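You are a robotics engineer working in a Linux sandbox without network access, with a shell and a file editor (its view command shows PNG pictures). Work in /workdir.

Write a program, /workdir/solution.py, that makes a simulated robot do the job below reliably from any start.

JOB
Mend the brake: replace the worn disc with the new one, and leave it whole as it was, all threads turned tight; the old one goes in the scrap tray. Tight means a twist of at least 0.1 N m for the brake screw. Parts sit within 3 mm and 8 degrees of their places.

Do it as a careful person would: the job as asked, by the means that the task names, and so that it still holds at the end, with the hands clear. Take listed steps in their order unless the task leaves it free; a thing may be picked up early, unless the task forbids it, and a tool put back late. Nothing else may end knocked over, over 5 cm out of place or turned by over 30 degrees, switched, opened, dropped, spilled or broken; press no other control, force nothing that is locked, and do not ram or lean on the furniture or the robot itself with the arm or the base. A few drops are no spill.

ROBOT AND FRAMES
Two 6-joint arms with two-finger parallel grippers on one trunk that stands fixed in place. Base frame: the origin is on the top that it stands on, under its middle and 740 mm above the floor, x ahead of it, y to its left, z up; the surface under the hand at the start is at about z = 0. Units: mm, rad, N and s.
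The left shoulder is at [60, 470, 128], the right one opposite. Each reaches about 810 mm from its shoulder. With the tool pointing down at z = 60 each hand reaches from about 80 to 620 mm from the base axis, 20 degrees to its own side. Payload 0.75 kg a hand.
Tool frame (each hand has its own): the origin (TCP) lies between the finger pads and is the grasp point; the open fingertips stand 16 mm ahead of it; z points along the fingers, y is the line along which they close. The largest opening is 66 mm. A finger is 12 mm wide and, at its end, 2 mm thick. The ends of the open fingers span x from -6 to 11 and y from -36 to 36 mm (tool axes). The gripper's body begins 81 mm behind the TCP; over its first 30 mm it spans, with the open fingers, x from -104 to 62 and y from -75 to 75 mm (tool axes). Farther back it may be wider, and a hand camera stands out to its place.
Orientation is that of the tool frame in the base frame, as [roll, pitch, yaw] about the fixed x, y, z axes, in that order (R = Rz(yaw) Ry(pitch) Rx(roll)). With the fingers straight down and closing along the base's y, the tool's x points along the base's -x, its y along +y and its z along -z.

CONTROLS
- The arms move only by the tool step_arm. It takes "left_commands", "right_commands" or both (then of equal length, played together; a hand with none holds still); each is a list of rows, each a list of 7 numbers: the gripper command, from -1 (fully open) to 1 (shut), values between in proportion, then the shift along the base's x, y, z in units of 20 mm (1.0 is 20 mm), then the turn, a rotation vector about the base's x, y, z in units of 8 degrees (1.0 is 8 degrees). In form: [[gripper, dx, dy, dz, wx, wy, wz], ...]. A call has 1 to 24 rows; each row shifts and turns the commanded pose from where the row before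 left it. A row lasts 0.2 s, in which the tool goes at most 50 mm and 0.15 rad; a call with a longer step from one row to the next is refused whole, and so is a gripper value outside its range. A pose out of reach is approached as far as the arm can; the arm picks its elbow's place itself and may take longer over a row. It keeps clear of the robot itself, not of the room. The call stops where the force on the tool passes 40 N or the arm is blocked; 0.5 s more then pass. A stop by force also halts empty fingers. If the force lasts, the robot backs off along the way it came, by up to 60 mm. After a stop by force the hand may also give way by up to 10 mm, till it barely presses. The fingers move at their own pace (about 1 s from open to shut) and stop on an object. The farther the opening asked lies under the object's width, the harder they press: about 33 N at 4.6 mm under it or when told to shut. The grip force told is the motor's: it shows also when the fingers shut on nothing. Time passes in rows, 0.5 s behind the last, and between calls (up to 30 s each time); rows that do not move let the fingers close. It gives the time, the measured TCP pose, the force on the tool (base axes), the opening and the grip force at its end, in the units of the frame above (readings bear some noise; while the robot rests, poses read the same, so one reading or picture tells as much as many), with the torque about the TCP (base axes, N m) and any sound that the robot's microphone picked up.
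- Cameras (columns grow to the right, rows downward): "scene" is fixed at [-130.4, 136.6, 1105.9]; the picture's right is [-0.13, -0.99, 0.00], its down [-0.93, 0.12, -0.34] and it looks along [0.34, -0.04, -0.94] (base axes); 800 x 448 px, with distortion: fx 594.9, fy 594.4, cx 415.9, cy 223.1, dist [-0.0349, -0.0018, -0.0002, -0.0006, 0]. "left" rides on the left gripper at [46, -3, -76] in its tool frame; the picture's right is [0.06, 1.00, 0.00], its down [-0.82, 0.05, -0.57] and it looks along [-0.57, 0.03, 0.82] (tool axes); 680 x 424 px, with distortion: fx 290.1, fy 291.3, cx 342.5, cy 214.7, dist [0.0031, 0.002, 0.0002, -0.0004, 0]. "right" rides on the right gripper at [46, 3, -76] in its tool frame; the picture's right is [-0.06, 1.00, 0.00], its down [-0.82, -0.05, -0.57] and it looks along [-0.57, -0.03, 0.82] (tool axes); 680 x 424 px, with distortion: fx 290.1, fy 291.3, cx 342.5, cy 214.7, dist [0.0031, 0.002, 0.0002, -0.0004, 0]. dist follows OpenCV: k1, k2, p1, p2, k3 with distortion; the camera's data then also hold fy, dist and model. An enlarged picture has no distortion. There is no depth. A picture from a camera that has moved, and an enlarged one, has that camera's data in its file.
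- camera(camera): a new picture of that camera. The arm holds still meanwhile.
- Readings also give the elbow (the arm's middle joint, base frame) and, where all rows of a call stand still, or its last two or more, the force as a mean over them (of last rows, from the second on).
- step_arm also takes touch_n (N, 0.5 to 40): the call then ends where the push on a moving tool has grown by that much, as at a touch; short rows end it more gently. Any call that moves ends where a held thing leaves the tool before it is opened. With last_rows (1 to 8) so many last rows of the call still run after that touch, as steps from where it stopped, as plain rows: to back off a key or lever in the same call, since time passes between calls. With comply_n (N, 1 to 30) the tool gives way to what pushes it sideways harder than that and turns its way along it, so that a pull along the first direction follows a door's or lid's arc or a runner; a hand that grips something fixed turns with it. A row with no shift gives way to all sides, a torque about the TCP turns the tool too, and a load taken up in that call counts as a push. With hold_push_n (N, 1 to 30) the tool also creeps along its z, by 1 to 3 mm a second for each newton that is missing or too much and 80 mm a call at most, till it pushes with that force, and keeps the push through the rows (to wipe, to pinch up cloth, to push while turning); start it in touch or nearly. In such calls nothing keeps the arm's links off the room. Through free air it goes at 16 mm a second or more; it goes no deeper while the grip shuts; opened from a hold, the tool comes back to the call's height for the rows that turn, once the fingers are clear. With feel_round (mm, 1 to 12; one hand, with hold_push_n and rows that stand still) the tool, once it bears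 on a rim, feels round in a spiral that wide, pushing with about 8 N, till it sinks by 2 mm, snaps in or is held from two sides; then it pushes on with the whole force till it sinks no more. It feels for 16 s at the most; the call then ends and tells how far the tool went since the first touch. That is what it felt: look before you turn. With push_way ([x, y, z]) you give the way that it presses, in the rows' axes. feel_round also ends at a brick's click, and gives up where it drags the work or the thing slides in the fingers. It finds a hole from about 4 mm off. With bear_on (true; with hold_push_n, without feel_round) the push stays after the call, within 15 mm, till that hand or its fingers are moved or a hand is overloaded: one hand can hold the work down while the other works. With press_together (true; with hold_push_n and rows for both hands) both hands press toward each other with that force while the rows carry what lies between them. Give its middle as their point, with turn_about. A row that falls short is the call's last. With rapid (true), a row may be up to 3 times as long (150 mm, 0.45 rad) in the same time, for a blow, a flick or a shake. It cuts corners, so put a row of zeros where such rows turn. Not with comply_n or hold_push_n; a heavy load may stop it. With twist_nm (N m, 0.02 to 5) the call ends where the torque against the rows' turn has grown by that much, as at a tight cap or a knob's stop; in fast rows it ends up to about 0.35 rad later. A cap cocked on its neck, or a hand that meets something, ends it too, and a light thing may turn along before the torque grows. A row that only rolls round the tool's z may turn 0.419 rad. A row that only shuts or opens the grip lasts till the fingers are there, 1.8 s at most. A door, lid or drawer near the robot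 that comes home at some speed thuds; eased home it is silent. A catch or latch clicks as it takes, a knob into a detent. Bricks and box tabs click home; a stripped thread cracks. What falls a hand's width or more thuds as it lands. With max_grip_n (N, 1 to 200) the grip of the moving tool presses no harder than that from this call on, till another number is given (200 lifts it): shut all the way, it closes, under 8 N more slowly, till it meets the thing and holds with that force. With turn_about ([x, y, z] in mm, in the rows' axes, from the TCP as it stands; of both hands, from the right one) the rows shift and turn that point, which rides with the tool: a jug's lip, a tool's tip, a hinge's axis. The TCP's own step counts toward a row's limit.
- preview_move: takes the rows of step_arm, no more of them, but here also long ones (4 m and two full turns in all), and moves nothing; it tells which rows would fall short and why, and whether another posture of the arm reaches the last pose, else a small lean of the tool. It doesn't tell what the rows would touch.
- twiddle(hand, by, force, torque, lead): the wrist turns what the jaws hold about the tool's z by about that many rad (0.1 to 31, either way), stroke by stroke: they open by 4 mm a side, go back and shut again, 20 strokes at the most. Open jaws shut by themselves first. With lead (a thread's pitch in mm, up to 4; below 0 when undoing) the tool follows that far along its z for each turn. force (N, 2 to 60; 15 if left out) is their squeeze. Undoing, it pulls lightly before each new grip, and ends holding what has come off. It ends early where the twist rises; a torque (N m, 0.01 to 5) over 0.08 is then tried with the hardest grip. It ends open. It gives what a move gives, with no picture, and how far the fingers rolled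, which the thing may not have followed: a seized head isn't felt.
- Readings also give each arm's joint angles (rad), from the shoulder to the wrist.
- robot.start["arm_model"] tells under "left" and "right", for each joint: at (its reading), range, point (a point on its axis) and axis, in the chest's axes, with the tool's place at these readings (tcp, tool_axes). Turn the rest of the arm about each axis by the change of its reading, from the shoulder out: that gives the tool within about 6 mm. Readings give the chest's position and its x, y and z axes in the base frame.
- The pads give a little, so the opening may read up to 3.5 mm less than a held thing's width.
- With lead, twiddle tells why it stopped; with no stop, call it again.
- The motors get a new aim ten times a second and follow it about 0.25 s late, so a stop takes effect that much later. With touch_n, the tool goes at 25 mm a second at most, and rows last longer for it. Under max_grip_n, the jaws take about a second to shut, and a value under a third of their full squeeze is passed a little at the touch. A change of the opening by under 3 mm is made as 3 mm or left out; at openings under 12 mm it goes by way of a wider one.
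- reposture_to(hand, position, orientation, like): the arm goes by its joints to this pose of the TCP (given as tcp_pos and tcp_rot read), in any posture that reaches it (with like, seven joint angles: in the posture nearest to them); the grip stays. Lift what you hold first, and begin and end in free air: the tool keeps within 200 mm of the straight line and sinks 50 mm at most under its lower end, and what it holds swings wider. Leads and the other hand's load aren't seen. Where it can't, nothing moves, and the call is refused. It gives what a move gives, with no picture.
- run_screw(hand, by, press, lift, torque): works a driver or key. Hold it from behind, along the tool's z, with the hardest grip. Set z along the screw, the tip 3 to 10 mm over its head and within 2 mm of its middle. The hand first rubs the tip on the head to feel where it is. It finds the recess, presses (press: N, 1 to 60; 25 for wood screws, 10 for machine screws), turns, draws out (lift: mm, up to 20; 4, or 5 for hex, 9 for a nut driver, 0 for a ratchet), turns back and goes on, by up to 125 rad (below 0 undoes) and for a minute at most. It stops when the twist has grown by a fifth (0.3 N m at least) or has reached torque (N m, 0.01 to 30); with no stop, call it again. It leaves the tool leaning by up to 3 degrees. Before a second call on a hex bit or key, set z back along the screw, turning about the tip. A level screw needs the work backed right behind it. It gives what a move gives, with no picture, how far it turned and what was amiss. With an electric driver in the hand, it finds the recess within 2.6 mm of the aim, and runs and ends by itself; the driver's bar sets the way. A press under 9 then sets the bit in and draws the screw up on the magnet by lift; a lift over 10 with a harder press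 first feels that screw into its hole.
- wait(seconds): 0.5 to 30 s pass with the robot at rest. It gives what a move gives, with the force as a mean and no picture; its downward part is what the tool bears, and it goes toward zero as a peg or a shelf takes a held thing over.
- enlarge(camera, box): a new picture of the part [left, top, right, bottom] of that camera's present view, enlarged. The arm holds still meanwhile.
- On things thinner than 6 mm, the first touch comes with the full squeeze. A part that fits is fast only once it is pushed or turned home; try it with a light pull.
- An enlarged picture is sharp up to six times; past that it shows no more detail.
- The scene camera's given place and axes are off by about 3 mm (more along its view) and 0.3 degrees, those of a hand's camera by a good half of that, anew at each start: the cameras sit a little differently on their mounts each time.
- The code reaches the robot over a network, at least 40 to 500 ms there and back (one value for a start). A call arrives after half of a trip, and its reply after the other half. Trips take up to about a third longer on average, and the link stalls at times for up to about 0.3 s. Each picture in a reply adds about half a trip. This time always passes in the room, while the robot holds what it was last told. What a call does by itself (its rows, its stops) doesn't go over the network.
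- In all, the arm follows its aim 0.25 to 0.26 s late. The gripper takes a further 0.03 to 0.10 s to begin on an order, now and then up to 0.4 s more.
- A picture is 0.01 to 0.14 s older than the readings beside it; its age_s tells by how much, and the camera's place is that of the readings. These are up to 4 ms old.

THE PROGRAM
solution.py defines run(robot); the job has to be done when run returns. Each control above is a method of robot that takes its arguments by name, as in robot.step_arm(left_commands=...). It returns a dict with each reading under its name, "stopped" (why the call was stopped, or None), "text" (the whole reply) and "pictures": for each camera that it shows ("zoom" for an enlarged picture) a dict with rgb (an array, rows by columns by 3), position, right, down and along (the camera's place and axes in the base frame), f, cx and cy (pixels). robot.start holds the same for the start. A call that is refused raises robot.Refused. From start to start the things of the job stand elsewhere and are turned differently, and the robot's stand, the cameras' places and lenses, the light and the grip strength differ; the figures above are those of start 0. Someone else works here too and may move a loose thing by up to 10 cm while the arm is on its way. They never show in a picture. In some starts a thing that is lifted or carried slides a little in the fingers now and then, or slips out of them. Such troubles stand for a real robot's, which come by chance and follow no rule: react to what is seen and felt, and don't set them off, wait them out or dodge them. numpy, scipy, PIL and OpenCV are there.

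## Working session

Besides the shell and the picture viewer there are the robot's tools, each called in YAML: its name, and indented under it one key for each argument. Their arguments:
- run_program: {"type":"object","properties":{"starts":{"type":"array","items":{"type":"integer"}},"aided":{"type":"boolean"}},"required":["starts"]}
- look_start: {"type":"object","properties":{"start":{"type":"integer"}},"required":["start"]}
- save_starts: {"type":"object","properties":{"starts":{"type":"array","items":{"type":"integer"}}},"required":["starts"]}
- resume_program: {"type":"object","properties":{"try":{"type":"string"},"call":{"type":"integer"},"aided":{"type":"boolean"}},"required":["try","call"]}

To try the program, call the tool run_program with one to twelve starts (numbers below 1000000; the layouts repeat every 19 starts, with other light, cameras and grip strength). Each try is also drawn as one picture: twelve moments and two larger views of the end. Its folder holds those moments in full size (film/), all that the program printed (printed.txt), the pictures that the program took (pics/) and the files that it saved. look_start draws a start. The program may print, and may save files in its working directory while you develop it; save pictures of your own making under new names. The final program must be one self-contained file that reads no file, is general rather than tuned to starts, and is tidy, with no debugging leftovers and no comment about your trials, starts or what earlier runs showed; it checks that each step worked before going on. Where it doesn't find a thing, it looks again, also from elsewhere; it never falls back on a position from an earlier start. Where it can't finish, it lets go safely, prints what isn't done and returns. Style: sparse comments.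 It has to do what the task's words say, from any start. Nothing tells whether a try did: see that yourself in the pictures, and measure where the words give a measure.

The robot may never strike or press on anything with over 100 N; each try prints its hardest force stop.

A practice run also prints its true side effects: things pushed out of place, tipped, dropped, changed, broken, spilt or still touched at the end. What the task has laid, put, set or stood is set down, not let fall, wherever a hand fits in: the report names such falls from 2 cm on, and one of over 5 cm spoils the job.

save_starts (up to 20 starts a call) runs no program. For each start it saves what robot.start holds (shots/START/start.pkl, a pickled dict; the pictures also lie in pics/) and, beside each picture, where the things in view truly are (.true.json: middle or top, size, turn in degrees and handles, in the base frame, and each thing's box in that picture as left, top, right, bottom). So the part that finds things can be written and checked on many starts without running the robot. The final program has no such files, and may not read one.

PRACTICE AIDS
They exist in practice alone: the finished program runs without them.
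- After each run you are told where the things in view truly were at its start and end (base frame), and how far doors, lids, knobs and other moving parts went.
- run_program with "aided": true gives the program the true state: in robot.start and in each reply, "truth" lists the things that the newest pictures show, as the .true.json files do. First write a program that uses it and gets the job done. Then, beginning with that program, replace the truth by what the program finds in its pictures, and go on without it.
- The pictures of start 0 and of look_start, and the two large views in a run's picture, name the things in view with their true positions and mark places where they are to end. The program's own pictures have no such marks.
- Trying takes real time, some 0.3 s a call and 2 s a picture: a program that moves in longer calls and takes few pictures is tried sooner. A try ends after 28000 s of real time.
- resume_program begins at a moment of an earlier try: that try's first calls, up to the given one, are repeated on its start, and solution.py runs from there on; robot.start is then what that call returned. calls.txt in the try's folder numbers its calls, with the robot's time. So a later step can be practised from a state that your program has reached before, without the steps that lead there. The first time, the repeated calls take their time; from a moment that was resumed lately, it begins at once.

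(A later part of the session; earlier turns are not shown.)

```bash
cd /workdir; cat dev/job.py dev/models.py dev/mock.py dev/note.py dev/dbg.py dev/x27.py dev/x28.py
```

```text
# ---------------------------------------------------------------- the job


class Job(Fitting):
    def __init__(self, robot):
        super().__init__(robot)
        self.begun, self.finished = set(), set()  # of the screws: (end, way)
        self.steps = [("finding the things", self.survey, []),
                      ("undoing the screws", self.loosen, [self.driver]),
                      ("laying the driver down", self.clear_hands, [self.driver, self.new]),
                      ("taking the cover off", self.open, [self.cover]),
                      ("putting the worn disc in the scrap tray", self.discard, [self.worn, self.tray]),
                      ("fitting the new disc", lambda: self.mount(self.new), [self.new]),
                      ("putting the cover back", self.close, [self.cover, self.housing]),
                      ("tightening the screws", self.fasten, [self.driver]),
                      ("putting the driver back", self.return_driver, [self.driver])]

    def loosen(self):
        for end in (1, -1):
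            if (end, -1) not in self.finished:
                self.fetch_driver()
                rise = self.rise(end) if (end, -1) in self.begun else 0.0
                self.begun.add((end, -1))
                self.undo(end, rise)
                self.finished.add((end, -1))

    def clear_hands(self):
        """A new disc that lies awkwardly is moved first, while the driver is not in the way."""
        if self.holder(self.driver) and 1.5 < self.plan(self.new, [self.new.T])[0] < np.inf:
            self.put_aside(self.new)
        self.return_driver()

    def open(self):
        if self.cover.seated:
            self.put_aside(self.cover)

    def discard(self):
        if self.worn.seated or not self.scrapped(self.worn):
            self.scrap(self.worn)
        if not self.scrapped(self.worn):
            raise Failed("the worn disc is not in the tray")

    def close(self):
        """The housing lies loose on the plate, and is set right by itself if its screws are off the posts."""
        misfit = np.inf if self.cover.seated else self.mount(self.cover)
        for _ in range(2):
            if misfit > 1.0:
                misfit = self.mount(self.housing)

    def fasten(self):
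        """The first screw is only started, so that the cover can still shift for the second."""
        self.fetch_driver()
        if not self.begun & {(1, 1)}:
            self.begun.add((1, 1))
            self.turn(1, THREAD, 1, 3)
        for end in (-1, 1):
            if (end, 1) not in self.finished:
                rise = self.rise(end) if (end, 1) in self.begun else THREAD
                self.begun.add((end, 1))
                self.tighten(end, rise)
                self.finished.add((end, 1))

    def withdraw(self):
        """Get the hands out of whatever they were at, set a held part down and park."""
        for arm in sorted(self.arms, key=lambda arm: arm.load is not None):
            with suppress(Failed, self.robot.Refused):
                if isinstance(arm.load, Part):
                    self.set_down(arm, self.refuge)
                elif not arm.load and np.linalg.norm(arm.tip - tip_of(arm.rest)) > 40:
                    arm.grip(min(OPEN, max(arm.opening, arm.width + 10)))
                    arm.move(arm.first([backed(arm.true, by) for by in (115, 50, 20, 0)]), 20)
            with suppress(Failed, self.robot.Refused):
                self.park(arm)

    def look_again(self, things):
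        with suppress(Failed, self.robot.Refused):
            self.find_motor()
            self.find(*(thing for thing in things if not thing.seated and not self.holder(thing)))

    def work(self):
        """Go through the steps; gives those that are left undone."""
        at, failures = FIRST[0], [0] * len(self.steps)
        while at < len(self.steps):
            name, step, things = self.steps[at]
            try:
                step()
                at += 1
                save("step%d" % at, self)  # DEV
            except (Failed, self.robot.Refused) as trouble:
                print(f"{name}: {trouble}")
                log("TROUBLE", name, trouble, max(a.reply["clock"] for a in self.arms)); traceback.print_exc(file=LOGF)  # DEV
                if STOP[0] or max(a.reply["clock"] for a in self.arms) > 1150 or sum(failures) > 2: raise  # DEV
                failures[at] += 1
                if failures[at] > 3:
                    break
                if isinstance(trouble, Stuck) and self.cover.seated:
                    at, self.finished = 1, set()
                self.withdraw()
                if things:
                    self.look_again(things)
        return [name for name, _, _ in self.steps[at:]]

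    def give_up(self):
        self.withdraw()
        with suppress(Failed, self.robot.Refused):
            self.return_driver()
        for arm in self.arms:
            with suppress(Failed, self.robot.Refused):
                if arm.load:
                    self.abandon(arm)
        self.withdraw()

    def abandon(self, arm):
        """Lower whatever is still held till it touches, and open."""
        T = leaning(np.array([230, 0.6 * arm.rest[1, 3], 0]), np.pi, np.radians(40 * (arm.hold[2, 3] > 60)), 0)
        T = raised(T, 30 - apply(T @ arm.hold, arm.load.corners)[:, 2].min())
        self.go(arm, T)
        for z in range(5, 50, 5):
            if arm.force[2] < 10:
                arm.follow([raised(T, -z)])
        arm.load = None
        arm.grip(OPEN)


def run(robot):
    robot = Spy(robot)  # DEV
    job = Job(robot)
    left = job.work()
    if left:
        job.give_up()
    print("Not done: " + "; ".join(left) if left else "The brake is mended.")


# ---------------------------------------------------------------- things

PITCH = 34.0  # from the shaft to each screw
HEAD_TOP, THREAD = 103.0, 4.0
FRAME = [slab("base", 60, 50, 0, 14, 1), slab("body", 30, 30, 14, 66, 2, 0), slab("top", 46, 31, 66, 76, 1),
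         Rim("face", oblong(59, 49, 14.05)), Rim("face", oblong(45, 30, 76.05))]
PLATE = [Solid("plate", [lozenge(84), lozenge(92)])]
HOUSING = [Solid("flange", [lozenge(92), lozenge(98.5), lozenge(99, .5)]), drum("boss", 19, 99, 112, bevel=1),
           Rim("face", circle(18, 112.05)), Rim("hole", circle(5.45, 112.05)), *(drum("head", 5.3, 99, 105, x, 1, 0.0) for x in (PITCH, -PITCH))]
COVER = PLATE + HOUSING
HEAD = [drum("head", 5.3, 99, 103, bevel=1.1), Rim("top", circle(4.2, 103.05))]
STUDS = [drum("shaft", 4, 84, 104, bevel=0.8), Rim("end", circle(3.2, 104.05)),
         *(drum("post", 5.5, 76, 92, x, 0.8) for x in (PITCH, -PITCH)), *(Rim("top", circle(r, 92.05, x)) for x in (PITCH, -PITCH) for r in (3.9, 4.65))]
HUB = [Solid("hub", [oblong(7, 7, 76), oblong(7, 7, 83.2), oblong(6.2, 6.2, 84)], 0), Rim("top", oblong(6.2, 6.2, 84.05))]
LINING = [drum("disc", 23, 76, 84), Rim("core", circle(14, 84.05))]
WHOLE = FRAME + LINING + COVER
DISC = [drum("disc", 23, -4, 4), Rim("core", circle(14, 4.05)), Rim("hole", oblong(7.4, 7.4, 4.05))]
TRAY = [Solid("tray", [rounded(65, 54.6, 7.8, z) for z in (0, 26.4)]),
        Rim("brim", rounded(65, 54.6, 7.8, 26.45)), Rim("inside", rounded(62.7, 52.3, 5.7, 26.45))]


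def squarish(r, z, power=2.7):
    points = circle(1, 0, n=40)
    return points * r / (np.abs(points) ** power).sum(1, keepdims=True) ** (1 / power) + z * UP


# The driver's frame: the origin at its tip, z toward its handle, x up as it lies.
DRIVER = [Solid("shaft", [circle(r, z, n=24) for z, r in ((0, 0.7), (3, 2.5), (6, 3), (103, 3))]),
          Solid("collar", [squarish(r, z) for z, r in ((101.8, 7), (104, 10.6), (107, 12), (111, 12.1), (117, 11.1))]),
          Solid("waist", [squarish(10.9, z) for z in (112, 130)], 0),
          Solid("grip", [squarish(r, z) for z, r in ((126.1, 11.8), (136, 13.5), (146, 14.75), (156, 15), (187, 15.1),
                                                     (195, 14.6), (199, 13.3), (202, 8.2), (203.6, 4))]),
          Rim("band", squarish(11.9, 126)), Rim("band", squarish(15.2, 186.8))]


def driver_guesses(view):
    """Poses in which the handle's blue collar, dark grip and blue end all fall on their colours."""
    blue, dark = colour_mask(view, "blue"), colour_mask(view, "dark")
    marks = [(z, blue) for z in (108, 114, 120, 191, 195, 199)] + [(z, dark & ~blue) for z in range(134, 184, 8)]
    for patch in patches(view, "blue", 30, 80, 2200):
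        for at in (114, 195):
            poses = [flat(*patch[:2, 3], 24, yaw) @ pose((at, 0, 0), np.c_[UP, (0, 1, 0), (-1, 0, 0)])
                     for yaw in np.radians(np.arange(0, 360, 3))]
            uv = view.pixels(np.vstack([apply(T, [(6, 0, z) for z, _ in marks]) for T in poses]))
            hits = [mask[round(v), round(u)] if seen else 0.4
                    for (u, v), seen, (_, mask) in zip(uv, view.inside(uv), marks * len(poses))]
            score = np.reshape(hits, (len(poses), -1)).mean(1)
            best = np.argmax(sum(np.roll(score, k) for k in range(-4, 5)))
            if score[best] > 0.6:
                yield poses[best]


class Thing:
    """Something to be found and handled; T is its pose as last seen."""

    def __init__(self, name, body, pivot, heights, spread, turns, guesses, least=0.6, narrowest=0.0, weight=0.0):
        self.name, self.body, self.pivot, self.heights, self.spread = name, body, np.array(pivot, float), heights, spread
        self.turns, self.guesses, self.least, self.narrowest, self.weight = turns, guesses, least, narrowest, weight
        points = np.vstack([piece.points for piece in body])
        low, high = points.min(0), points.max(0)
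        self.corners = np.array([np.where([k & 1, k & 2, k & 4], high, low) for k in range(8)])
        self.T, self.seated = None, False

    @property
    def middle(self):
        return apply(self.T, self.pivot)

    def off(self, T, point):
        return np.linalg.norm(apply(T, self.pivot) - point)

    def settled(self, T, eye):
        """T shifted along the line of sight to a height at which the thing can lie."""
        at = apply(T, self.pivot)
        return pose((at - eye) * (np.clip(at[2], *self.heights) - at[2]) / (at[2] - eye[2])) @ T

    def fit(self, view, guesses, reach, others=(), turns=(0,), doubt=1.0, least=None):
        """The thing's pose near one of the guesses, or None where the picture doesn't bear it out."""
        T, share, count = best_fit(locate(view, self.body, [spun(guess, self.pivot, turn) for turn in np.radians(turns)],
                                          np.multiply(self.spread, doubt), others, reach, self.pivot) for guess in guesses)
        log("  fit", self.name, "%.2f %d" % (share, count), apply(T, self.pivot), apply(T, self.pivot) - apply(guesses[0], self.pivot), np.degrees(rotvec(inv(guesses[0]) @ T)))  # DEV
        return T if share > (least or self.least) and count > 20 else None


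class Part(Thing):
    """A flat part, gripped across its middle. In its own frame, its underside is at foot and the fingertips go to level.
    Its last snug mm onto the motor are a close fit."""

    def __init__(self, name, body, foot, level, span, snug, weight, ways, tilts, sides, turns, guesses):
        super().__init__(name, body, (0, 0, foot + 4), (4, 15), (8, 8, 6, 6, 6, 6), turns, guesses, 0.6, span - 10, weight)
        self.foot, self.span, self.snug = foot, span, snug
        self.grips = []
        for toward, awkward in ways:
            for tilt in tilts:
                H = leaning(level * UP, np.radians(toward), np.radians(tilt), 5.2 - abs(tilt) / 12)
                for side in sides:
                    axis = pose(level * UP) @ flat(0, 0, 0, np.radians(toward))
                    swung = axis @ pose(R=rot((np.radians(side), 0, 0))) @ inv(axis) @ H
                    self.grips.append((awkward + (tilt / 28) ** 2 - min(tilt, 0) / 30 + (side / 5) ** 2, raised(swung, 0.25 * abs(side))))
        self.grips.sort(key=lambda grip: grip[0])


def by_colour(kind, z, least, most, up=0.0):
    return lambda view: (raised(T, up) for T in patches(view, kind, z, least, most))


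def block(T, top, a=0.0, b=0.0, r=0.0, x=0.0, y=0.0):
    """A rounded box that stands on the table, for keeping clear of things."""
    return (*apply(T, (x, y, 0))[:2], heading(T), a, b, r, top)


def gaps(points, blocks):
    """Distance of points (..., 3) from the nearest block."""
    x, y, yaw, a, b, r, top = np.array(blocks).T
    dx, dy = points[..., :1] - x, points[..., 1:2] - y
    u, v = np.abs(dx * np.cos(yaw) + dy * np.sin(yaw)) - a, np.abs(dy * np.cos(yaw) - dx * np.sin(yaw)) - b
    side = np.hypot(np.maximum(u, 0), np.maximum(v, 0)) + np.minimum(np.maximum(u, v), 0) - r
    over = points[..., 2:] - top
    return (np.hypot(np.maximum(side, 0), np.maximum(over, 0)) + np.minimum(np.maximum(side, over), 0)).min(-1)
"""Kinematic smoke test of solution.py: python mock.py [fault rate] layouts..."""
import sys, pickle, time, os, traceback; os.chdir('/tmp'); sys.path.insert(0,'/workdir'); sys.dont_write_bytecode=True
import numpy as np
import solution as S
from solution import *
L=pickle.load(open('/workdir/dev/layouts.pkl','rb'))
class Refused(Exception): pass
class Mock:
    Refused=Refused
    def __init__(self,k,rate,seed):
        self.start=pickle.load(open(f'/workdir/shots/{k}/start.pkl','rb')); self._n=0; self.t=0; self.rng=np.random.default_rng(seed); self.rate=rate
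        self.kin={s:Arm(self,s) for s in ('left','right')}
        self.st={s:dict(aim=a.read,q=a.q.copy(),c=a.q.copy(),w=66.0,F=np.zeros(3)) for s,a in self.kin.items()}
        self.rise={1:0.0,-1:0.0}; self.job=None; self.notes=[]
    def fault(self,k=1): return self.rng.random()<self.rate*k
    def reply(self,stopped=None,text='clock'):
        self._n+=1; o=dict(clock=round(self.t,1),stopped=stopped,text=text,pictures={})
        for s,a in self.kin.items():
            st=self.st[s]; T=a.forward(st['q'])
            o.update({s+'_tcp_pos':T[:3,3],s+'_tcp_rot':Rotation.from_matrix(T[:3,:3]).as_euler('xyz'),s+'_joint angles':np.insert(st['q'],2,0),s+'_grip_width':st['w'],s+'_ft_force':st['F'],s+'_torque':np.zeros(3),s+'_grasp_force':0})
        return o
    def pic(self,camera):
        p=dict(self.start['pictures'][camera]); p['rgb']=np.full_like(p['rgb'],128); self.t+=.25; o=self.reply(); o['pictures']={camera:p,'zoom':p}; return o
    def camera(self,camera): return self.pic(camera)
    def enlarge(self,camera,box):
        assert box[2]>box[0] and box[3]>box[1] and min(box)>=0,box
        return self.pic(camera)
    def reposture_to(self,hand,position,orientation,like):
        st=self.st[hand]; st['c']=np.delete(like,2); st['q']=st['c']-DROOP; st['aim']=self.kin[hand].forward(st['c']); self.t+=3; return self.reply()
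    def step_arm(self,twist_nm=None,**kw):
        (key,rows),=kw.items(); s=key.split('_')[0]; a,st=self.kin[s],self.st[s]; job=self.job; arm=job.arms[s=='right']
        assert 1<=len(rows)<=24; text='clock'; stopped=None; roll0=st['q'][5]
        for r in rows:
            r=np.array(r); v=np.radians(r[4:]*8); A=st['aim']; assert np.isfinite(r).all() and abs(r[0])<=1
            pure=np.linalg.norm(r[1:4])*20<1 and np.linalg.norm(np.cross(v,A[:3,2]))<0.01
            assert np.linalg.norm(r[1:4])*20<=50 and np.linalg.norm(v)<=(0.419 if pure else 0.15),r
            st['aim']=pose(A[:3,3]+r[1:4]*20,rot(v)@A[:3,:3]); c=a.solve(st['aim'],st['c']); lim=a.limits+(-.008,.008)
            if np.any(c<lim[:,0]) or np.any(c>lim[:,1]) or np.abs(a.forward(c)-st['aim']).max()>.1:
                text='out of reach'; self.notes.append(('reach',s,self.t,np.round(c,2))); c=np.clip(c,*lim.T)
            st['c']=c; free=c-DROOP-(arm.bias-arm.droop)+self.rng.normal(0,.0015,6)
            st['q']=np.clip(st['q'],free-FRICTION_BAND,free+FRICTION_BAND); self.t+=.2
        T,J=a.forward(st['q'],True); st['F']=np.zeros(3); M=job.motor.T; pen=0
        if isinstance(arm.load,Part):
            P=T@arm.hold; low=apply(P,arm.load.foot*UP); near=np.linalg.norm(low[:2]-M[:2,3])<20
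            pen=(apply(job.seats(arm.load)[0],arm.load.foot*UP)[2] if near else 4)-low[2]
        elif arm.load and from_behind(arm):
            tip=(T@arm.hold)[:3,3]
            for e in (1,-1):
                h=job.head(e,self.rise[e])
                if np.linalg.norm(tip[:2]-h[:2])<9 and tip[2]<h[2]-3:
                    pen=h[2]-3-tip[2]; turn=(st['q'][5]-roll0)*a.spin
                    if abs(turn)>1:
                        self.rise[e]=np.clip(self.rise[e]-turn/6.28*.78,0,4)
                        if self.rise[e]==0 and twist_nm: stopped='the torque grew'
        if pen>0: st['q'][1]+=pen/J[2,1]; st['F'][2]=2*pen
        opening=(1-rows[-1][0])*33
        if opening>0: st['w']=opening
        elif not arm.load and (st['w']>30 and st.get('open',1)):
            st['w']=22.4; tip=tip_of(T)
            if not any(f.name in('grip_driver','pass_on') for f in traceback.extract_stack()):
                st['w']=[f for f,_ in traceback.walk_stack(None) if f.f_code.co_name=='take'][0].f_locals['part'].span
            if self.fault(8): st['w']=0
        elif arm.load and self.fault(.15): st['w']=0
        st['open']=opening>0
        if self.fault(.1): stopped='force'
        if stopped: st['aim']=a.forward(st['q'])
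        self.t+=.75; return self.reply(stopped,text)
def one(k,rate,seed):
    S.fit_pose=lambda views,body,T,*a,**kw:(T,0.9,100)
    r=Mock(k,rate,seed)
    S.fit_pose=lambda views,body,T,*a,**kw:(T,0.9 if not r.fault() else .3,100)
    S.locate=lambda view,body,guesses,*a,**kw:(guesses[0],0.9 if not r.fault(2) else .3,100)
    g=lambda n,z=0: flat(*L[k][n]['centre'][:2],z,np.radians(L[k][n]['yaw']))
    D=(g('cross screwdriver',24) if 'cross screwdriver' in L[k] else flat(224,246,24,-1.48))@pose((102,0,0),np.c_[UP,(0,1,0),(-1,0,0)])
    true=dict(motor=g('joint motor'),tray=g('scrap tray'),driver=D); true['new disc']=g('new disc',L[k]['new disc']['centre'][2])
    def spot(self,thing,camera,view):
        if r.fault(10): return False
        T=true[thing.name] if thing.T is None else thing.T
        thing.T=thing.settled(T,apply(T,thing.pivot)+1000*UP); return True
    S.Bench.spot=spot
    def rise(self,end):
        RISE(self,end); return r.rise[end]
    S.Screwing.rise=rise
    def misfit(self,arm,part,G):
        MISFIT(self,arm,part,G); return 2.0 if part is self.cover else 0.3
    S.Fitting.misfit=misfit
    init=S.Job.__init__
    def spy(self,robot): r.job=self; init(self,robot)
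    S.Job.__init__=spy; t=time.time()
    try: S.run(r)
    except Exception: traceback.print_exc(limit=-5,file=sys.stdout)
    S.Job.__init__=init
    print('== layout',k,'sim %.0f s, %d calls, cpu %.0f s'%(r.t,r._n,time.time()-t),r.rise,r.notes[:3],flush=True)
RISE,MISFIT=S.Screwing.rise,S.Fitting.misfit
S.save=lambda *a:None
if os.environ.get('V'): S.log=print
rate=float(sys.argv[1])
for k in sys.argv[2:]: one(int(k)%19,rate,int(k))


import pickle, json  # DEV
np.set_printoptions(precision=2, suppress=True, linewidth=170)  # DEV
VERBOSE = [0]; LOG = []; MOVES = open("moves.txt", "w")
def note(arm, *a):
    if not a:
        LOG.append(dict(side=arm.side, t=arm.reply["clock"], aim=arm.solve(arm.aim, arm.q), q=arm.q, F=arm.force, M=np.array(arm.reply[arm.side+"_torque"]), J=arm.forward(arm.q, True)[1], tw=arm.twist, text=arm.reply["text"], w=arm.width, tip=arm.tip))
        d = LOG[-1]; print(d["side"][0], "%.1f" % d["t"], "c-q", (d["aim"] - d["q"]) * 1000, "q", np.round(d["q"] * 1000, 1), "bias", arm.bias * 1000, "F", d["F"], "tip", d["tip"], "w", d["w"], file=MOVES, flush=True)
        extra = [l for l in arm.reply["text"].split("\n") if not l.startswith(("left_", "right_", "clock", "chest", "left joints allow", "right joints allow", "stops so far"))]
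        if extra or arm.stopped:
            print("   !!", arm.reply["clock"], arm.stopped, [l for l in extra if arm.stopped is None or arm.stopped not in l])
    elif VERBOSE[0] or a[0] in ("unsettled", "lower"):
        log("      ", *a)
def show(arm, tag=""):
    print(tag, "t", arm.reply["clock"], "tip", arm.tip, "lean %.1f" % lean(arm.true), "F", arm.force, "tw %.2f" % arm.twist, "w", arm.width, arm.reply[arm.side + "_grasp_force"])
def truth(o, name):
    return [t for t in o["truth"] if t["name"] == name and "centre" in t]


import traceback
STOP = [False]; FIRST = [0]
LOGF = open("log.txt", "w")
def log(*a): print(*a, file=LOGF, flush=True)
def true_screw(S):
    s = [t for t in truth(TRUTH[0], "brake screw") if np.linalg.norm(t["centre"][:2] - S[:2]) < 25] if "truth" in TRUTH[0] else []
    return (s[0]["centre"], s[0]["yaw"], s[0].get("tilt")) if s else None
TRUTH = [None]
class Spy:
    def __init__(self, robot): self.r = robot; self.start = robot.start; TRUTH[0] = robot.start; self.Refused = robot.Refused
    @property
    def _n(self): return self.r._n
    def __getattr__(self, k):
        f = getattr(self.r, k)
        def g(*a, **kw):
            o = f(*a, **kw)
            if o.get("truth"): TRUTH[0] = o
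            return o
        return g

SKIP = ("robot", "reply", "lens", "load", "guesses", "body")
def things_of(job): return {k: v for k, v in job.__dict__.items() if isinstance(v, Thing)}
def save(name, job):
    state = {k: v for k, v in job.__dict__.items() if k not in ("robot", "arms", "scene", "steps") and not isinstance(v, Thing)}
    if state["rack"]: state["rack"] = (job.arms.index(state["rack"][0]),) + state["rack"][1:]
    arms = [({k: v for k, v in a.__dict__.items() if k not in SKIP}, [k for k, v in things_of(job).items() if v is a.load]) for a in job.arms]
    start = {k: v for k, v in job.robot.start.items()}
    pickle.dump((state, arms, {k: (v.T, getattr(v, "seated", None)) for k, v in things_of(job).items()}, start), open(name + ".pkl", "wb"))
    print("saved", name, "at", job.robot._n - 1 + BASE[0], "t", max(a.reply["clock"] for a in job.arms))
    log("saved", name, "at", job.robot._n - 1 + BASE[0], "t", max(a.reply["clock"] for a in job.arms))
BASE = [0]
def load(robot, path, call=0):
    state, arms, things, start = pickle.load(open("/workdir/runs/" + path + ".pkl", "rb")); BASE[0] = call
    now = robot.start; robot = Spy(robot); robot.start = start
    job = Job(robot); job.__dict__.update(state)
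    if job.rack: job.rack = (job.arms[job.rack[0]],) + job.rack[1:]
    for k, T in things.items():
        getattr(job, k).T = T[0] if isinstance(T, tuple) else T
        if isinstance(T, tuple) and isinstance(getattr(job, k), Part): job.seat(getattr(job, k), T[1])
    for a, (d, held) in zip(job.arms, arms):
        d.pop('bias', 0); a.__dict__.update(d); a.reply = now; a.load = getattr(job, held[0]) if held else None
        if a.side + "_tcp_pos" in now: a.take(now)
    return job


def run(robot):
    job = load(robot, "053_start9/scrapped2", 316)
    job.seat(job.worn, False); job.seat(job.cover, False)
    for arm in job.arms:
        arm.reposture(arm.q + DROOP)
    FIRST[0] = 5; STOP[0] = True
    print(job.work())

def run(robot):
    robot = Spy(robot)
    job = Job(robot)
    job.survey()
    x, y = job.motor.middle[:2]
    case = int(np.argmin([np.hypot(x - a, y - b) for a, b in [(253,-59),(189,-62),(230,48),(240,-23),(189,84),(179,-75)]]))
    log("case", case)
    def tr(head):
        o = job.robot.enlarge(camera=arm.side, box=[240, 100, 440, 225])
        o = job.robot.camera(camera=arm.side) if not true_screw(head) else o
        m = truth(o, "joint motor")
        return true_screw(head), m and (m[0]["centre"], m[0]["yaw"])
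    def stepper(head, step, limit, span=9, back=0.0, every=3):
        def go(arm, firm, last):
            q = firm.copy(); q[5] = arm.q[5]; s = np.sign(last)
            arm.play([arm.command(firm)] * 2)
            for n in range(int(span / step)):
                q[5] += s * step
                if abs(q[5]) > 2.95 and q[5] * s > 0: break
                arm.play([arm.command(q)])
                log("  step %.2f lag %.3f tw %.2f" % (arm.q[5], q[5] - arm.q[5], arm.twist), "w", arm.width, "F", arm.force, "z %.1f" % job.tip_from(arm, head)[2], tr(head) if n % every == 0 or abs(arm.twist) > 0.2 else "", [l for l in arm.reply["text"].split("\n") if "sound" in l or "crack" in l])
                if abs(arm.twist) > limit: break
        return go
    def slow(head, pace, nm, first=0.0):
        def go(arm, firm, last):
            r0 = arm.q[5]; s = np.sign(last)
            arm.play([arm.command(firm)] * 2)
            if first:
                arm.play([arm.command(np.r_[firm[:5], r0 + s * a]) for a in (0.4, 0.8, 1.2, 1.6, 2.0, 2.0)])
                log("   fwd", tr(head))
                arm.play([arm.command(np.r_[firm[:5], r0 + s * (2.0 - a)]) for a in np.arange(0.2, first, 0.2)])
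                log("   back tw %.2f" % arm.twist, tr(head)); r0 = arm.q[5]
            arm.play([arm.command(np.r_[firm[:5], r]) for r in np.arange(r0, last, s * pace)[1:]], twist_nm=nm)
            log("   slow", pace, nm, arm.stopped, "q6 %.2f" % arm.q[5], [l for l in arm.reply["text"].split("\n") if not l.startswith(("left_", "right_", "clock", "chest", "left joints allow", "right joints allow"))])
        return go
    def do(head, way, how=False):
        job.watch_tip(arm, 0)
        job.stroke(arm, head, way, how)
        log("      truth", tr(head))
    head = job.head(1)
    arm = job.set_on(head, 1 if case in (0, 2, 4) else -1)
    save("set", job)
    log("      truth", tr(head))
    if case in (0, 2, 4):
        do(head, 1, stepper(head, 0.1, (0.5, 0, 0.9, 0, 0.35)[case]))
        arm = job.set_on(head, -1)
        do(head, -1, stepper(head, 0.15, 1.0, 4.0, every=4))
    for k in range(5):
        do(job.head(1, 0.75 * k), -1)
    head = job.head(1, 4)
    locked = 0
    for k in range(6):
        do(head, -1, slow(head, 0.14, 0.25, (1.0, 1.4, 0, 0.8, 0, 1.8)[k] if case in (1, 2, 3) else 0))
        locked += "torque" in str(LOG[-1]["text"]) 
    job.rise(1)
    arm = job.set_on(head, 1)
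    for k in range(4):
        do(job.head(1, 4 - 0.75 * k), 1)
    for k in range(3):
        do(job.head(1, 0.5), 1, stepper(job.head(1, 0.5), 0.2, 0.3, every=4) if case % 2 else slow(job.head(1, 0.5), 0.12, 0.15))
    job.rise(1)
```

```bash
cd /workdir; cat dev/v_core.py
```

```text
from contextlib import suppress
from itertools import islice

import cv2
import numpy as np
from scipy.spatial import ConvexHull
from scipy.spatial.transform import Rotation

# ---------------------------------------------------------------- geometry

UP = np.array([0.0, 0.0, 1.0])


def pose(p=(0, 0, 0), R=None):
    T = np.eye(4)
    T[:3, 3] = p
    if R is not None:
        T[:3, :3] = R
    return T


def rot(v):
    return Rotation.from_rotvec(v).as_matrix()


def rotvec(R):
    return Rotation.from_matrix(R[:3, :3]).as_rotvec()


def flat(x, y, z, yaw=0.0):
    return pose((x, y, z), rot((0, 0, yaw)))


def inv(T):
    return pose(-T[:3, :3].T @ T[:3, 3], T[:3, :3].T)


def apply(T, X):
    return np.asarray(X, float) @ T[:3, :3].T + T[:3, 3]


def unit(v):
    return v / (np.linalg.norm(v, axis=-1, keepdims=True) + 1e-12)


def wrap(a, period=2 * np.pi):
    return (a + period / 2) % period - period / 2


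def raised(T, by):
    return pose(by * UP) @ T


def backed(T, by):
    return T @ pose(-by * UP)


def rolled(T, by):
    return T @ flat(0, 0, 0, by)


def spun(T, point, by):
    """T turned about the vertical through a point of its own."""
    at = pose(apply(T, point))
    return at @ flat(0, 0, 0, by) @ inv(at) @ T


def facing(T, way):
    """T turned about its own z till its x points along way as nearly as it can."""
    x, y, _ = way @ T[:3, :3]
    return rolled(T, np.arctan2(y, x))


def heading(T):
    return np.arctan2(T[1, 0], T[0, 0])


def lean(T):
    return np.degrees(np.arccos(min(1.0, abs(T[2, 2]))))


# ---------------------------------------------------------------- shapes


def circle(r, z, x=0.0, y=0.0, n=48):
    a = np.arange(n) * 2 * np.pi / n
    return np.c_[x + r * np.cos(a), y + r * np.sin(a), np.full(n, z)]


def oblong(a, b, z):
    return np.array([[a, b, z], [-a, b, z], [-a, -b, z], [a, -b, z]], float)


class Solid:
    """A convex piece: it gives an outline and hides what lies behind it."""

    def __init__(self, name, points, weight=1.0):
        hull = ConvexHull(np.vstack(points))
        self.name, self.weight = name, weight
        self.points = hull.points[hull.vertices]
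        self.planes = np.unique(hull.equations.round(5), axis=0)

    def outline(self, eye_T):
        P = apply(eye_T, self.points)
        if P[:, 2].min() < 3:
            return None
        flat_points = (P[:, :2] / P[:, 2:] * 1000).astype(np.float32)
        order = cv2.convexHull(flat_points, returnPoints=False).ravel()
        return self.points[np.r_[order, order[0]]]

    def hides(self, eye, X, grow):
        a = self.planes[:, :3] @ eye + self.planes[:, 3] - grow
        b = (X - eye) @ self.planes[:, :3].T
        t = -a / np.where(np.abs(b) < 1e-9, 1e-9, b)
        enter = np.where(b < 0, t, 0).max(1)
        leave = np.where(b >= 0, t, 9).min(1)
        return (enter < leave) & (enter < 1 - (2 * max(grow, 0) + 0.3) / np.linalg.norm(X - eye, axis=1))


class Rim:
    """An edge drawn on a body, closed unless told otherwise."""

    def __init__(self, name, points, weight=1.0, closed=True):
        self.name, self.weight = name, weight
        self.points = np.vstack([points, points[:1]]) if closed else np.array(points, float)

    def outline(self, eye_T):
        return self.points if apply(eye_T, self.points)[:, 2].min() > 3 else None


def drum(name, r, z0, z1, x=0.0, bevel=0.0, weight=1.0, n=48):
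    return Solid(name, [circle(r - c, z, x, n=n) for c, z in
                        ((0, z0), (0, z1 - bevel), (bevel, z1))], weight)


def slab(name, a, b, z0, z1, bevel=0.0, weight=1.0):
    return Solid(name, [oblong(a - c, b - c, z) for c, z in
                        ((bevel, z0), (0, z0 + bevel), (0, z1 - bevel), (bevel, z1))], weight)


def rounded(a, b, r, z):
    return np.vstack([circle(r, z, *corner[:2], n=16)[(4 * k + np.arange(5)) % 16]
                      for k, corner in enumerate(oblong(a - r, b - r, z))])


def lozenge(z, less=0.0):
    return np.vstack([circle(25 - less, z, n=64), circle(10 - less, z, 34), circle(10 - less, z, -34)])


# ---------------------------------------------------------------- pictures


class View:
    """A picture with its lens; T is the camera's pose."""

    def __init__(self, pic):
        self.rgb = np.ascontiguousarray(pic["rgb"][..., :3]).astype(np.uint8)
        self.h, self.w = self.rgb.shape[:2]
        self.f = np.array([pic["f"], pic.get("fy", pic["f"])], float)
        self.c = np.array([pic["cx"], pic["cy"]], float)
        self.dist = np.array(pic.get("dist", np.zeros(5)), float)
        axes = np.c_[pic["right"], pic["down"], pic["along"]]
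        self.T = pose(pic["position"], Rotation.from_matrix(axes).as_matrix())
        self.tone = cv2.GaussianBlur(np.sqrt(self.rgb.astype(np.float32) * 255 + 800), (0, 0), 0.7)
        self.blind = np.zeros((self.h, self.w), np.uint8)

    def project(self, P):
        P = np.atleast_2d(P)
        x, y = (P[:, :2] / np.maximum(P[:, 2:], 1e-3)).T
        k1, k2, p1, p2, k3 = self.dist
        r = np.minimum(x * x + y * y, 3.0)
        s = 1 + r * (k1 + r * (k2 + r * k3))
        return np.c_[x * s + 2 * p1 * x * y + p2 * (r + 2 * x * x),
                     y * s + p1 * (r + 2 * y * y) + 2 * p2 * x * y] * self.f + self.c

    def rays(self, uv):
        uv = np.atleast_2d(uv).astype(float)
        P = np.c_[(uv - self.c) / self.f, np.ones(len(uv))]
        for _ in range(5):
            P[:, :2] += (uv - self.project(P)) / self.f
        return P

    def pixels(self, X):
        return self.project(apply(inv(self.T), X))

    def on_level(self, uv, z):
        d = self.rays(uv) @ self.T[:3, :3].T
        return self.T[:3, 3] + d * ((z - self.T[2, 3]) / np.minimum(d[:, 2], -1e-3))[:, None]

    def inside(self, uv, margin=0):
        ok = np.all((uv >= margin) & (uv <= np.array([self.w, self.h]) - 1 - margin), axis=1)
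        at = uv[ok].round().astype(int)
        ok[ok] = self.blind[at[:, 1], at[:, 0]] == 0
        return ok

    def sample(self, image, uv):
        maps = uv.astype(np.float32).reshape(len(uv), -1, 2)
        out = cv2.remap(image, maps, None, cv2.INTER_LINEAR, borderMode=cv2.BORDER_REPLICATE)
        return out.reshape(uv.shape[:-1] + image.shape[2:])


def edge_points(view, T, body, others=(), gap=6.0):
    """Visible points on the edges of a body at pose T in the camera's frame."""
    X, D, owner = [], [], []
    for i, piece in enumerate(body):
        loop = piece.outline(T) if piece.weight else None
        if loop is None:
            continue
        P = apply(T, loop)
        step = np.linalg.norm(np.diff(P[:, :2] / P[:, 2:], axis=0), axis=1) * view.f[0]
        run = np.r_[0, np.cumsum(step)]
        n = int(np.clip(run[-1] / gap, 12, 260))
        at = (np.arange(n) + 0.5) * run[-1] / n
        k = np.searchsorted(run, at) - 1
        d = loop[k + 1] - loop[k]
        X.append(loop[k] + d * ((at - run[k]) / step[k])[:, None])
        D.append(unit(d))
        owner.append(np.full(n, i))
    if not X:
        return np.zeros((0, 3)), np.zeros((0, 2)), np.zeros((0, 2)), np.zeros(0, int)
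    X, D, owner = np.vstack(X), np.vstack(D), np.concatenate(owner)
    uv = view.project(apply(T, X))
    keep = view.inside(uv, 4)
    for To, pieces, grow in [(T, body, -0.15)] + [(To, b, 0.6) for To, b in others]:
        eye, Xo = inv(To)[:3, 3], apply(inv(To) @ T, X)
        for i, piece in enumerate(pieces):
            if isinstance(piece, Solid) and keep.any():
                test = keep & ((owner != i) | (pieces is not body))
                keep[test] = ~piece.hides(eye, Xo[test], grow)
    X, D, owner, uv = X[keep], D[keep], owner[keep], uv[keep]
    t = unit(view.project(apply(T, X + 0.05 * D)) - uv)
    return X, uv, np.c_[t[:, 1], -t[:, 0]], owner


def edge_peaks(view, uv, normal, reach, keep=5):
    """The clearest edges within reach along each normal: their offsets and how clear they are."""
    s = np.arange(-2 * reach - 2, 2 * reach + 3) * 0.5
    along = np.c_[-normal[:, 1], normal[:, 0]]
    line = uv[:, None] + s[None, :, None] * normal[:, None]
    tone = sum(view.sample(view.tone, line + k * along[:, None]) for k in (-1.5, 0, 1.5)) / 3
    change = tone[:, 2:] - tone[:, :-2]
    grey = change.mean(2, keepdims=True)
    g = np.sqrt((grey ** 2).sum(2) + 3 * ((change - grey) ** 2).sum(2))
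    a, b, c = g[:, :-2], g[:, 1:-1], g[:, 2:]
    offset = s[2:-2] + 0.25 * (a - c) / np.minimum(a - 2 * b + c, -1e-6)
    clear = ((b >= a) & (b > c) & (b > 1.8)) * b / (b + 6)
    order = np.argsort(-clear, axis=1)[:, :keep]
    return np.take_along_axis(offset, order, 1), np.take_along_axis(clear, order, 1)


def consensus(J, offset, clear, width, hold, back, reach, draws):
    """The small motion that lays the most points on edges. Random picks of edges give the starts."""
    rng, rows = np.random.default_rng(0), np.arange(len(J))
    places = np.arange(-4 * reach - 8, 4 * reach + 9) / 4
    closeness = clear[:, None] / (1 + ((places[:, None] - offset[:, None]) / width[:, None, None]) ** 2) ** 2
    merit, nearest = closeness.max(2), np.take_along_axis(offset, closeness.argmax(2), 1)

    def solve(J, w, r):
        weighted = np.swapaxes(J * w[..., None], -1, -2)
        return np.linalg.solve(weighted @ J + np.diag(hold), weighted @ r[..., None] + (hold * back)[:, None])[..., 0]

    def best(D, keep):
        at = np.clip((D @ J.T - places[0]) * 4 + 0.5, 0, len(places) - 1).astype(int)
        order = np.argsort(0.5 * ((D - back) ** 2 @ hold) - merit[rows, at].sum(1))[:keep]
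        return D[order], at[order]

    point, peak = np.unravel_index(rng.choice(clear.size, (draws, 8), p=(clear / clear.sum()).ravel()), clear.shape)
    D = np.vstack([np.zeros(6), solve(J[point], 1 / width[point] ** 2, offset[point, peak])])
    for keep in (80, 40, 20, 10, 5, 2):
        D, at = best(D, keep)
        D = solve(J, merit[rows, at] / width ** 2, nearest[rows, at])
    D, at = best(D, 1)
    matched = (np.abs(J @ D[0] - nearest[rows, at[0]]) < width) & (merit[rows, at[0]] > 0)
    return D[0], matched


def fit_pose(views, body, T0, spread, others=(), reaches=(8, 4, 2), pivot=(0, 0, 0)):
    """Refine a body's pose on its edges; others are (pose, body) pairs that may hide it.

    spread: how far (mm, degrees; the body's axes) the pose may lie from T0.
    Gives the pose, the share of edge points that match, and their count.
    """
    T, pivot = T0.copy(), np.array(pivot, float)
    hold = 1 / np.r_[spread[:3], np.radians(spread[3:])] ** 2
    for reach in reaches:
        rows = []
        for view in views:
            into = inv(view.T)
            Tc = into @ T
            X, uv, normal, _ = edge_points(view, Tc, body, [(into @ To, b) for To, b in others])
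            if len(X):
                P = apply(Tc, X)
                nf = normal * view.f / P[:, 2:]
                g = np.c_[nf, -(nf * P[:, :2]).sum(1) / P[:, 2]] @ Tc[:3, :3]
                rows.append((np.c_[g, np.cross(X - pivot, g)], *edge_peaks(view, uv, normal, reach),
                             np.maximum(1.0, 0.3 * view.f[0] / P[:, 2])))
        if not any(row[2].any() for row in rows):
            return T, 0.0, 0
        E = inv(T) @ T0
        d, matched = consensus(*map(np.concatenate, zip(*rows)), hold, np.r_[apply(E, pivot) - pivot, rotvec(E)], reach, 150 * (reach - 2))
        R = rot(d[3:])
        T = T @ pose(d[:3] + pivot - R @ pivot, R)
    return T, matched.mean(), int(matched.sum())


def edge_maps(view, shrink, border):
    """For eight directions, how clearly an edge runs across each place."""
    tone = cv2.resize(view.tone, None, fx=1 / shrink, fy=1 / shrink, interpolation=cv2.INTER_AREA)
    blind = cv2.resize(view.blind, tone.shape[1::-1], interpolation=cv2.INTER_NEAREST) > 0
    gx, gy = cv2.Sobel(tone, cv2.CV_32F, 1, 0) / 8, cv2.Sobel(tone, cv2.CV_32F, 0, 1) / 8
    xx, xy, yy = (gx * gx).sum(2), (gx * gy).sum(2), (gy * gy).sum(2)
    maps = []
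    for a in np.arange(8) * np.pi / 8:
        power = xx * np.cos(a) ** 2 + xy * np.sin(2 * a) + yy * np.sin(a) ** 2
        clear = (power / (xx + yy + 1e-3)) ** 3 * power / (power + 40)
        clear[blind] = 0.15
        maps.append(np.pad(cv2.GaussianBlur(clear.astype(np.float32), (0, 0), 0.7), border, constant_values=0.15))
    return maps


def search_pose(view, body, guesses, others, reach, pivot, keep=4):
    """The likeliest poses of a body within reach (mm) of one of the guesses."""
    into = inv(view.T)
    centre = apply(into @ guesses[0], pivot)
    scale = view.f[0] / max(centre[2], 20)
    shrink = max(1.0, scale / 1.1)
    n = int(min(80, reach * scale / shrink + 2))
    maps, found = edge_maps(view, shrink, n + 1), []
    rest = [(into @ To, b) for To, b in others]
    for guess in guesses:
        for depth in np.arange(-(reach // 14), reach // 14 + 1) * 9:
            T = pose(unit(centre) * depth) @ into @ guess
            _, uv, normal, owner = edge_points(view, T, body, rest, 2.5 * shrink)
            weights = np.array([piece.weight for piece in body])[owner]
            bins = (np.arctan2(normal[:, 1], normal[:, 0]) * 8 / np.pi).round().astype(int) % 8
            score = np.zeros((2 * n + 1, 2 * n + 1), np.float32)
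            for (u, v), k, w in zip(((uv + 0.5) / shrink).astype(int) + 1, bins, weights):
                score += w * maps[k][v:v + 2 * n + 1, u:u + 2 * n + 1]
            for _ in range(2):
                _, best, _, at = cv2.minMaxLoc(score)
                shift = np.r_[(np.array(at) - n) * shrink / view.f * apply(T, pivot)[2], 0]
                found.append((best / (weights.sum() + 10), view.T @ pose(shift) @ T))
                cv2.circle(score, at, 4, 0, -1)
    return [T for _, T in sorted(found, key=lambda f: -f[0])[:keep]]


def locate(view, body, guesses, spread, others=(), reach=0, pivot=(0, 0, 0)):
    """Search for a body near the guesses and fit it."""
    px = view.f[0] / max(apply(inv(view.T) @ guesses[0], pivot)[2], 20)
    steps = [int(np.clip(4 * px, 7, 24)), int(np.clip(2 * px, 4, 10)), 4, 2]
    starts = guesses[:1] + search_pose(view, body, guesses, others, reach, pivot) if reach else guesses
    return best_fit(fit_pose([view], body, T, spread, others, steps, pivot) for T in starts)


def best_fit(fits):
    return max(fits, key=lambda fit: fit[1] * fit[2] ** 0.4)


def silhouette(view, T, body):
    T, mask = inv(view.T) @ T, np.zeros((view.h, view.w), np.uint8)
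    for piece in body:
        loop = piece.outline(T) if isinstance(piece, Solid) else None
        if loop is not None:
            uv = np.clip(view.project(apply(T, loop)), -4000, 4000)
            cv2.fillConvexPoly(mask, (uv * 16).round().astype(np.int32), 1, shift=4)
    return mask


def colour_mask(view, kind):
    r, g, b = cv2.GaussianBlur(view.rgb, (0, 0), 0.7).astype(np.float32).transpose(2, 0, 1) + 4
    mask = {"green": lambda: (g > 1.35 * r) & (g > 1.12 * b) & (g > 20),
            "red": lambda: (r > 2.1 * g) & (r > 2.1 * b) & (r > 35),
            "blue": lambda: (b > 1.3 * g) & (b > 1.7 * r) & (b > 35),
            "orange": lambda: (r > 1.31 * g) & (r < 2.1 * g) & (g > 1.12 * b) & (r > 35),
            "dark": lambda: np.maximum(r, b) < 0.55 * np.median(g)}[kind]()
    return (mask & (view.blind == 0)).astype(np.uint8)


def patches(view, kind, z, least, most):
    """Middles and long axes of the patches of a colour whose area at height z lies between two sizes."""
    mask = cv2.morphologyEx(colour_mask(view, kind), cv2.MORPH_CLOSE, np.ones((3, 3)))
    count, labels, stats, _ = cv2.connectedComponentsWithStats(mask)
    for k in range(1, count):
        if stats[k, 4] < 6:
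            continue
        rows, columns = np.nonzero(labels == k)
        X = view.on_level(np.c_[columns, rows], z)
        depth = apply(inv(view.T), X)[:, 2]
        area = depth ** 3 / view.f.prod() / (view.T[2, 3] - z)
        if least < area.sum() < most:
            spread = np.cov(X[:, :2].T, aweights=area)
            yield flat(*np.average(X[:, :2], 0, area), 0, 0.5 * np.arctan2(2 * spread[0, 1], spread[0, 0] - spread[1, 1]))


class Camera:
    def __init__(self, robot, side):
        self.robot, self.side = robot, side
        self.lens = View(robot.start["pictures"][side])

    @property
    def eye(self):
        return self.lens.T

    def picture(self, around=None, margin=1.15):
        """A new picture, enlarged on some points if they are given."""
        if around is None:
            view = View(self.robot.camera(camera=self.side)["pictures"][self.side])
        else:
            size = np.array([self.lens.w, self.lens.h])
            uv = np.clip(self.lens.project(apply(inv(self.eye), around)), 0, size)
            box = size * np.clip((np.ptp(uv, axis=0) / size).max() * margin, 1 / 6, 1.0)
            corner = np.clip((uv.max(0) + uv.min(0) - box) / 2, 0, size - box)
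            reply = self.robot.enlarge(camera=self.side, box=[int(x) for x in np.r_[corner, corner + box]])
            view = View(reply["pictures"]["zoom"])
        view.T = self.eye
        return view
```

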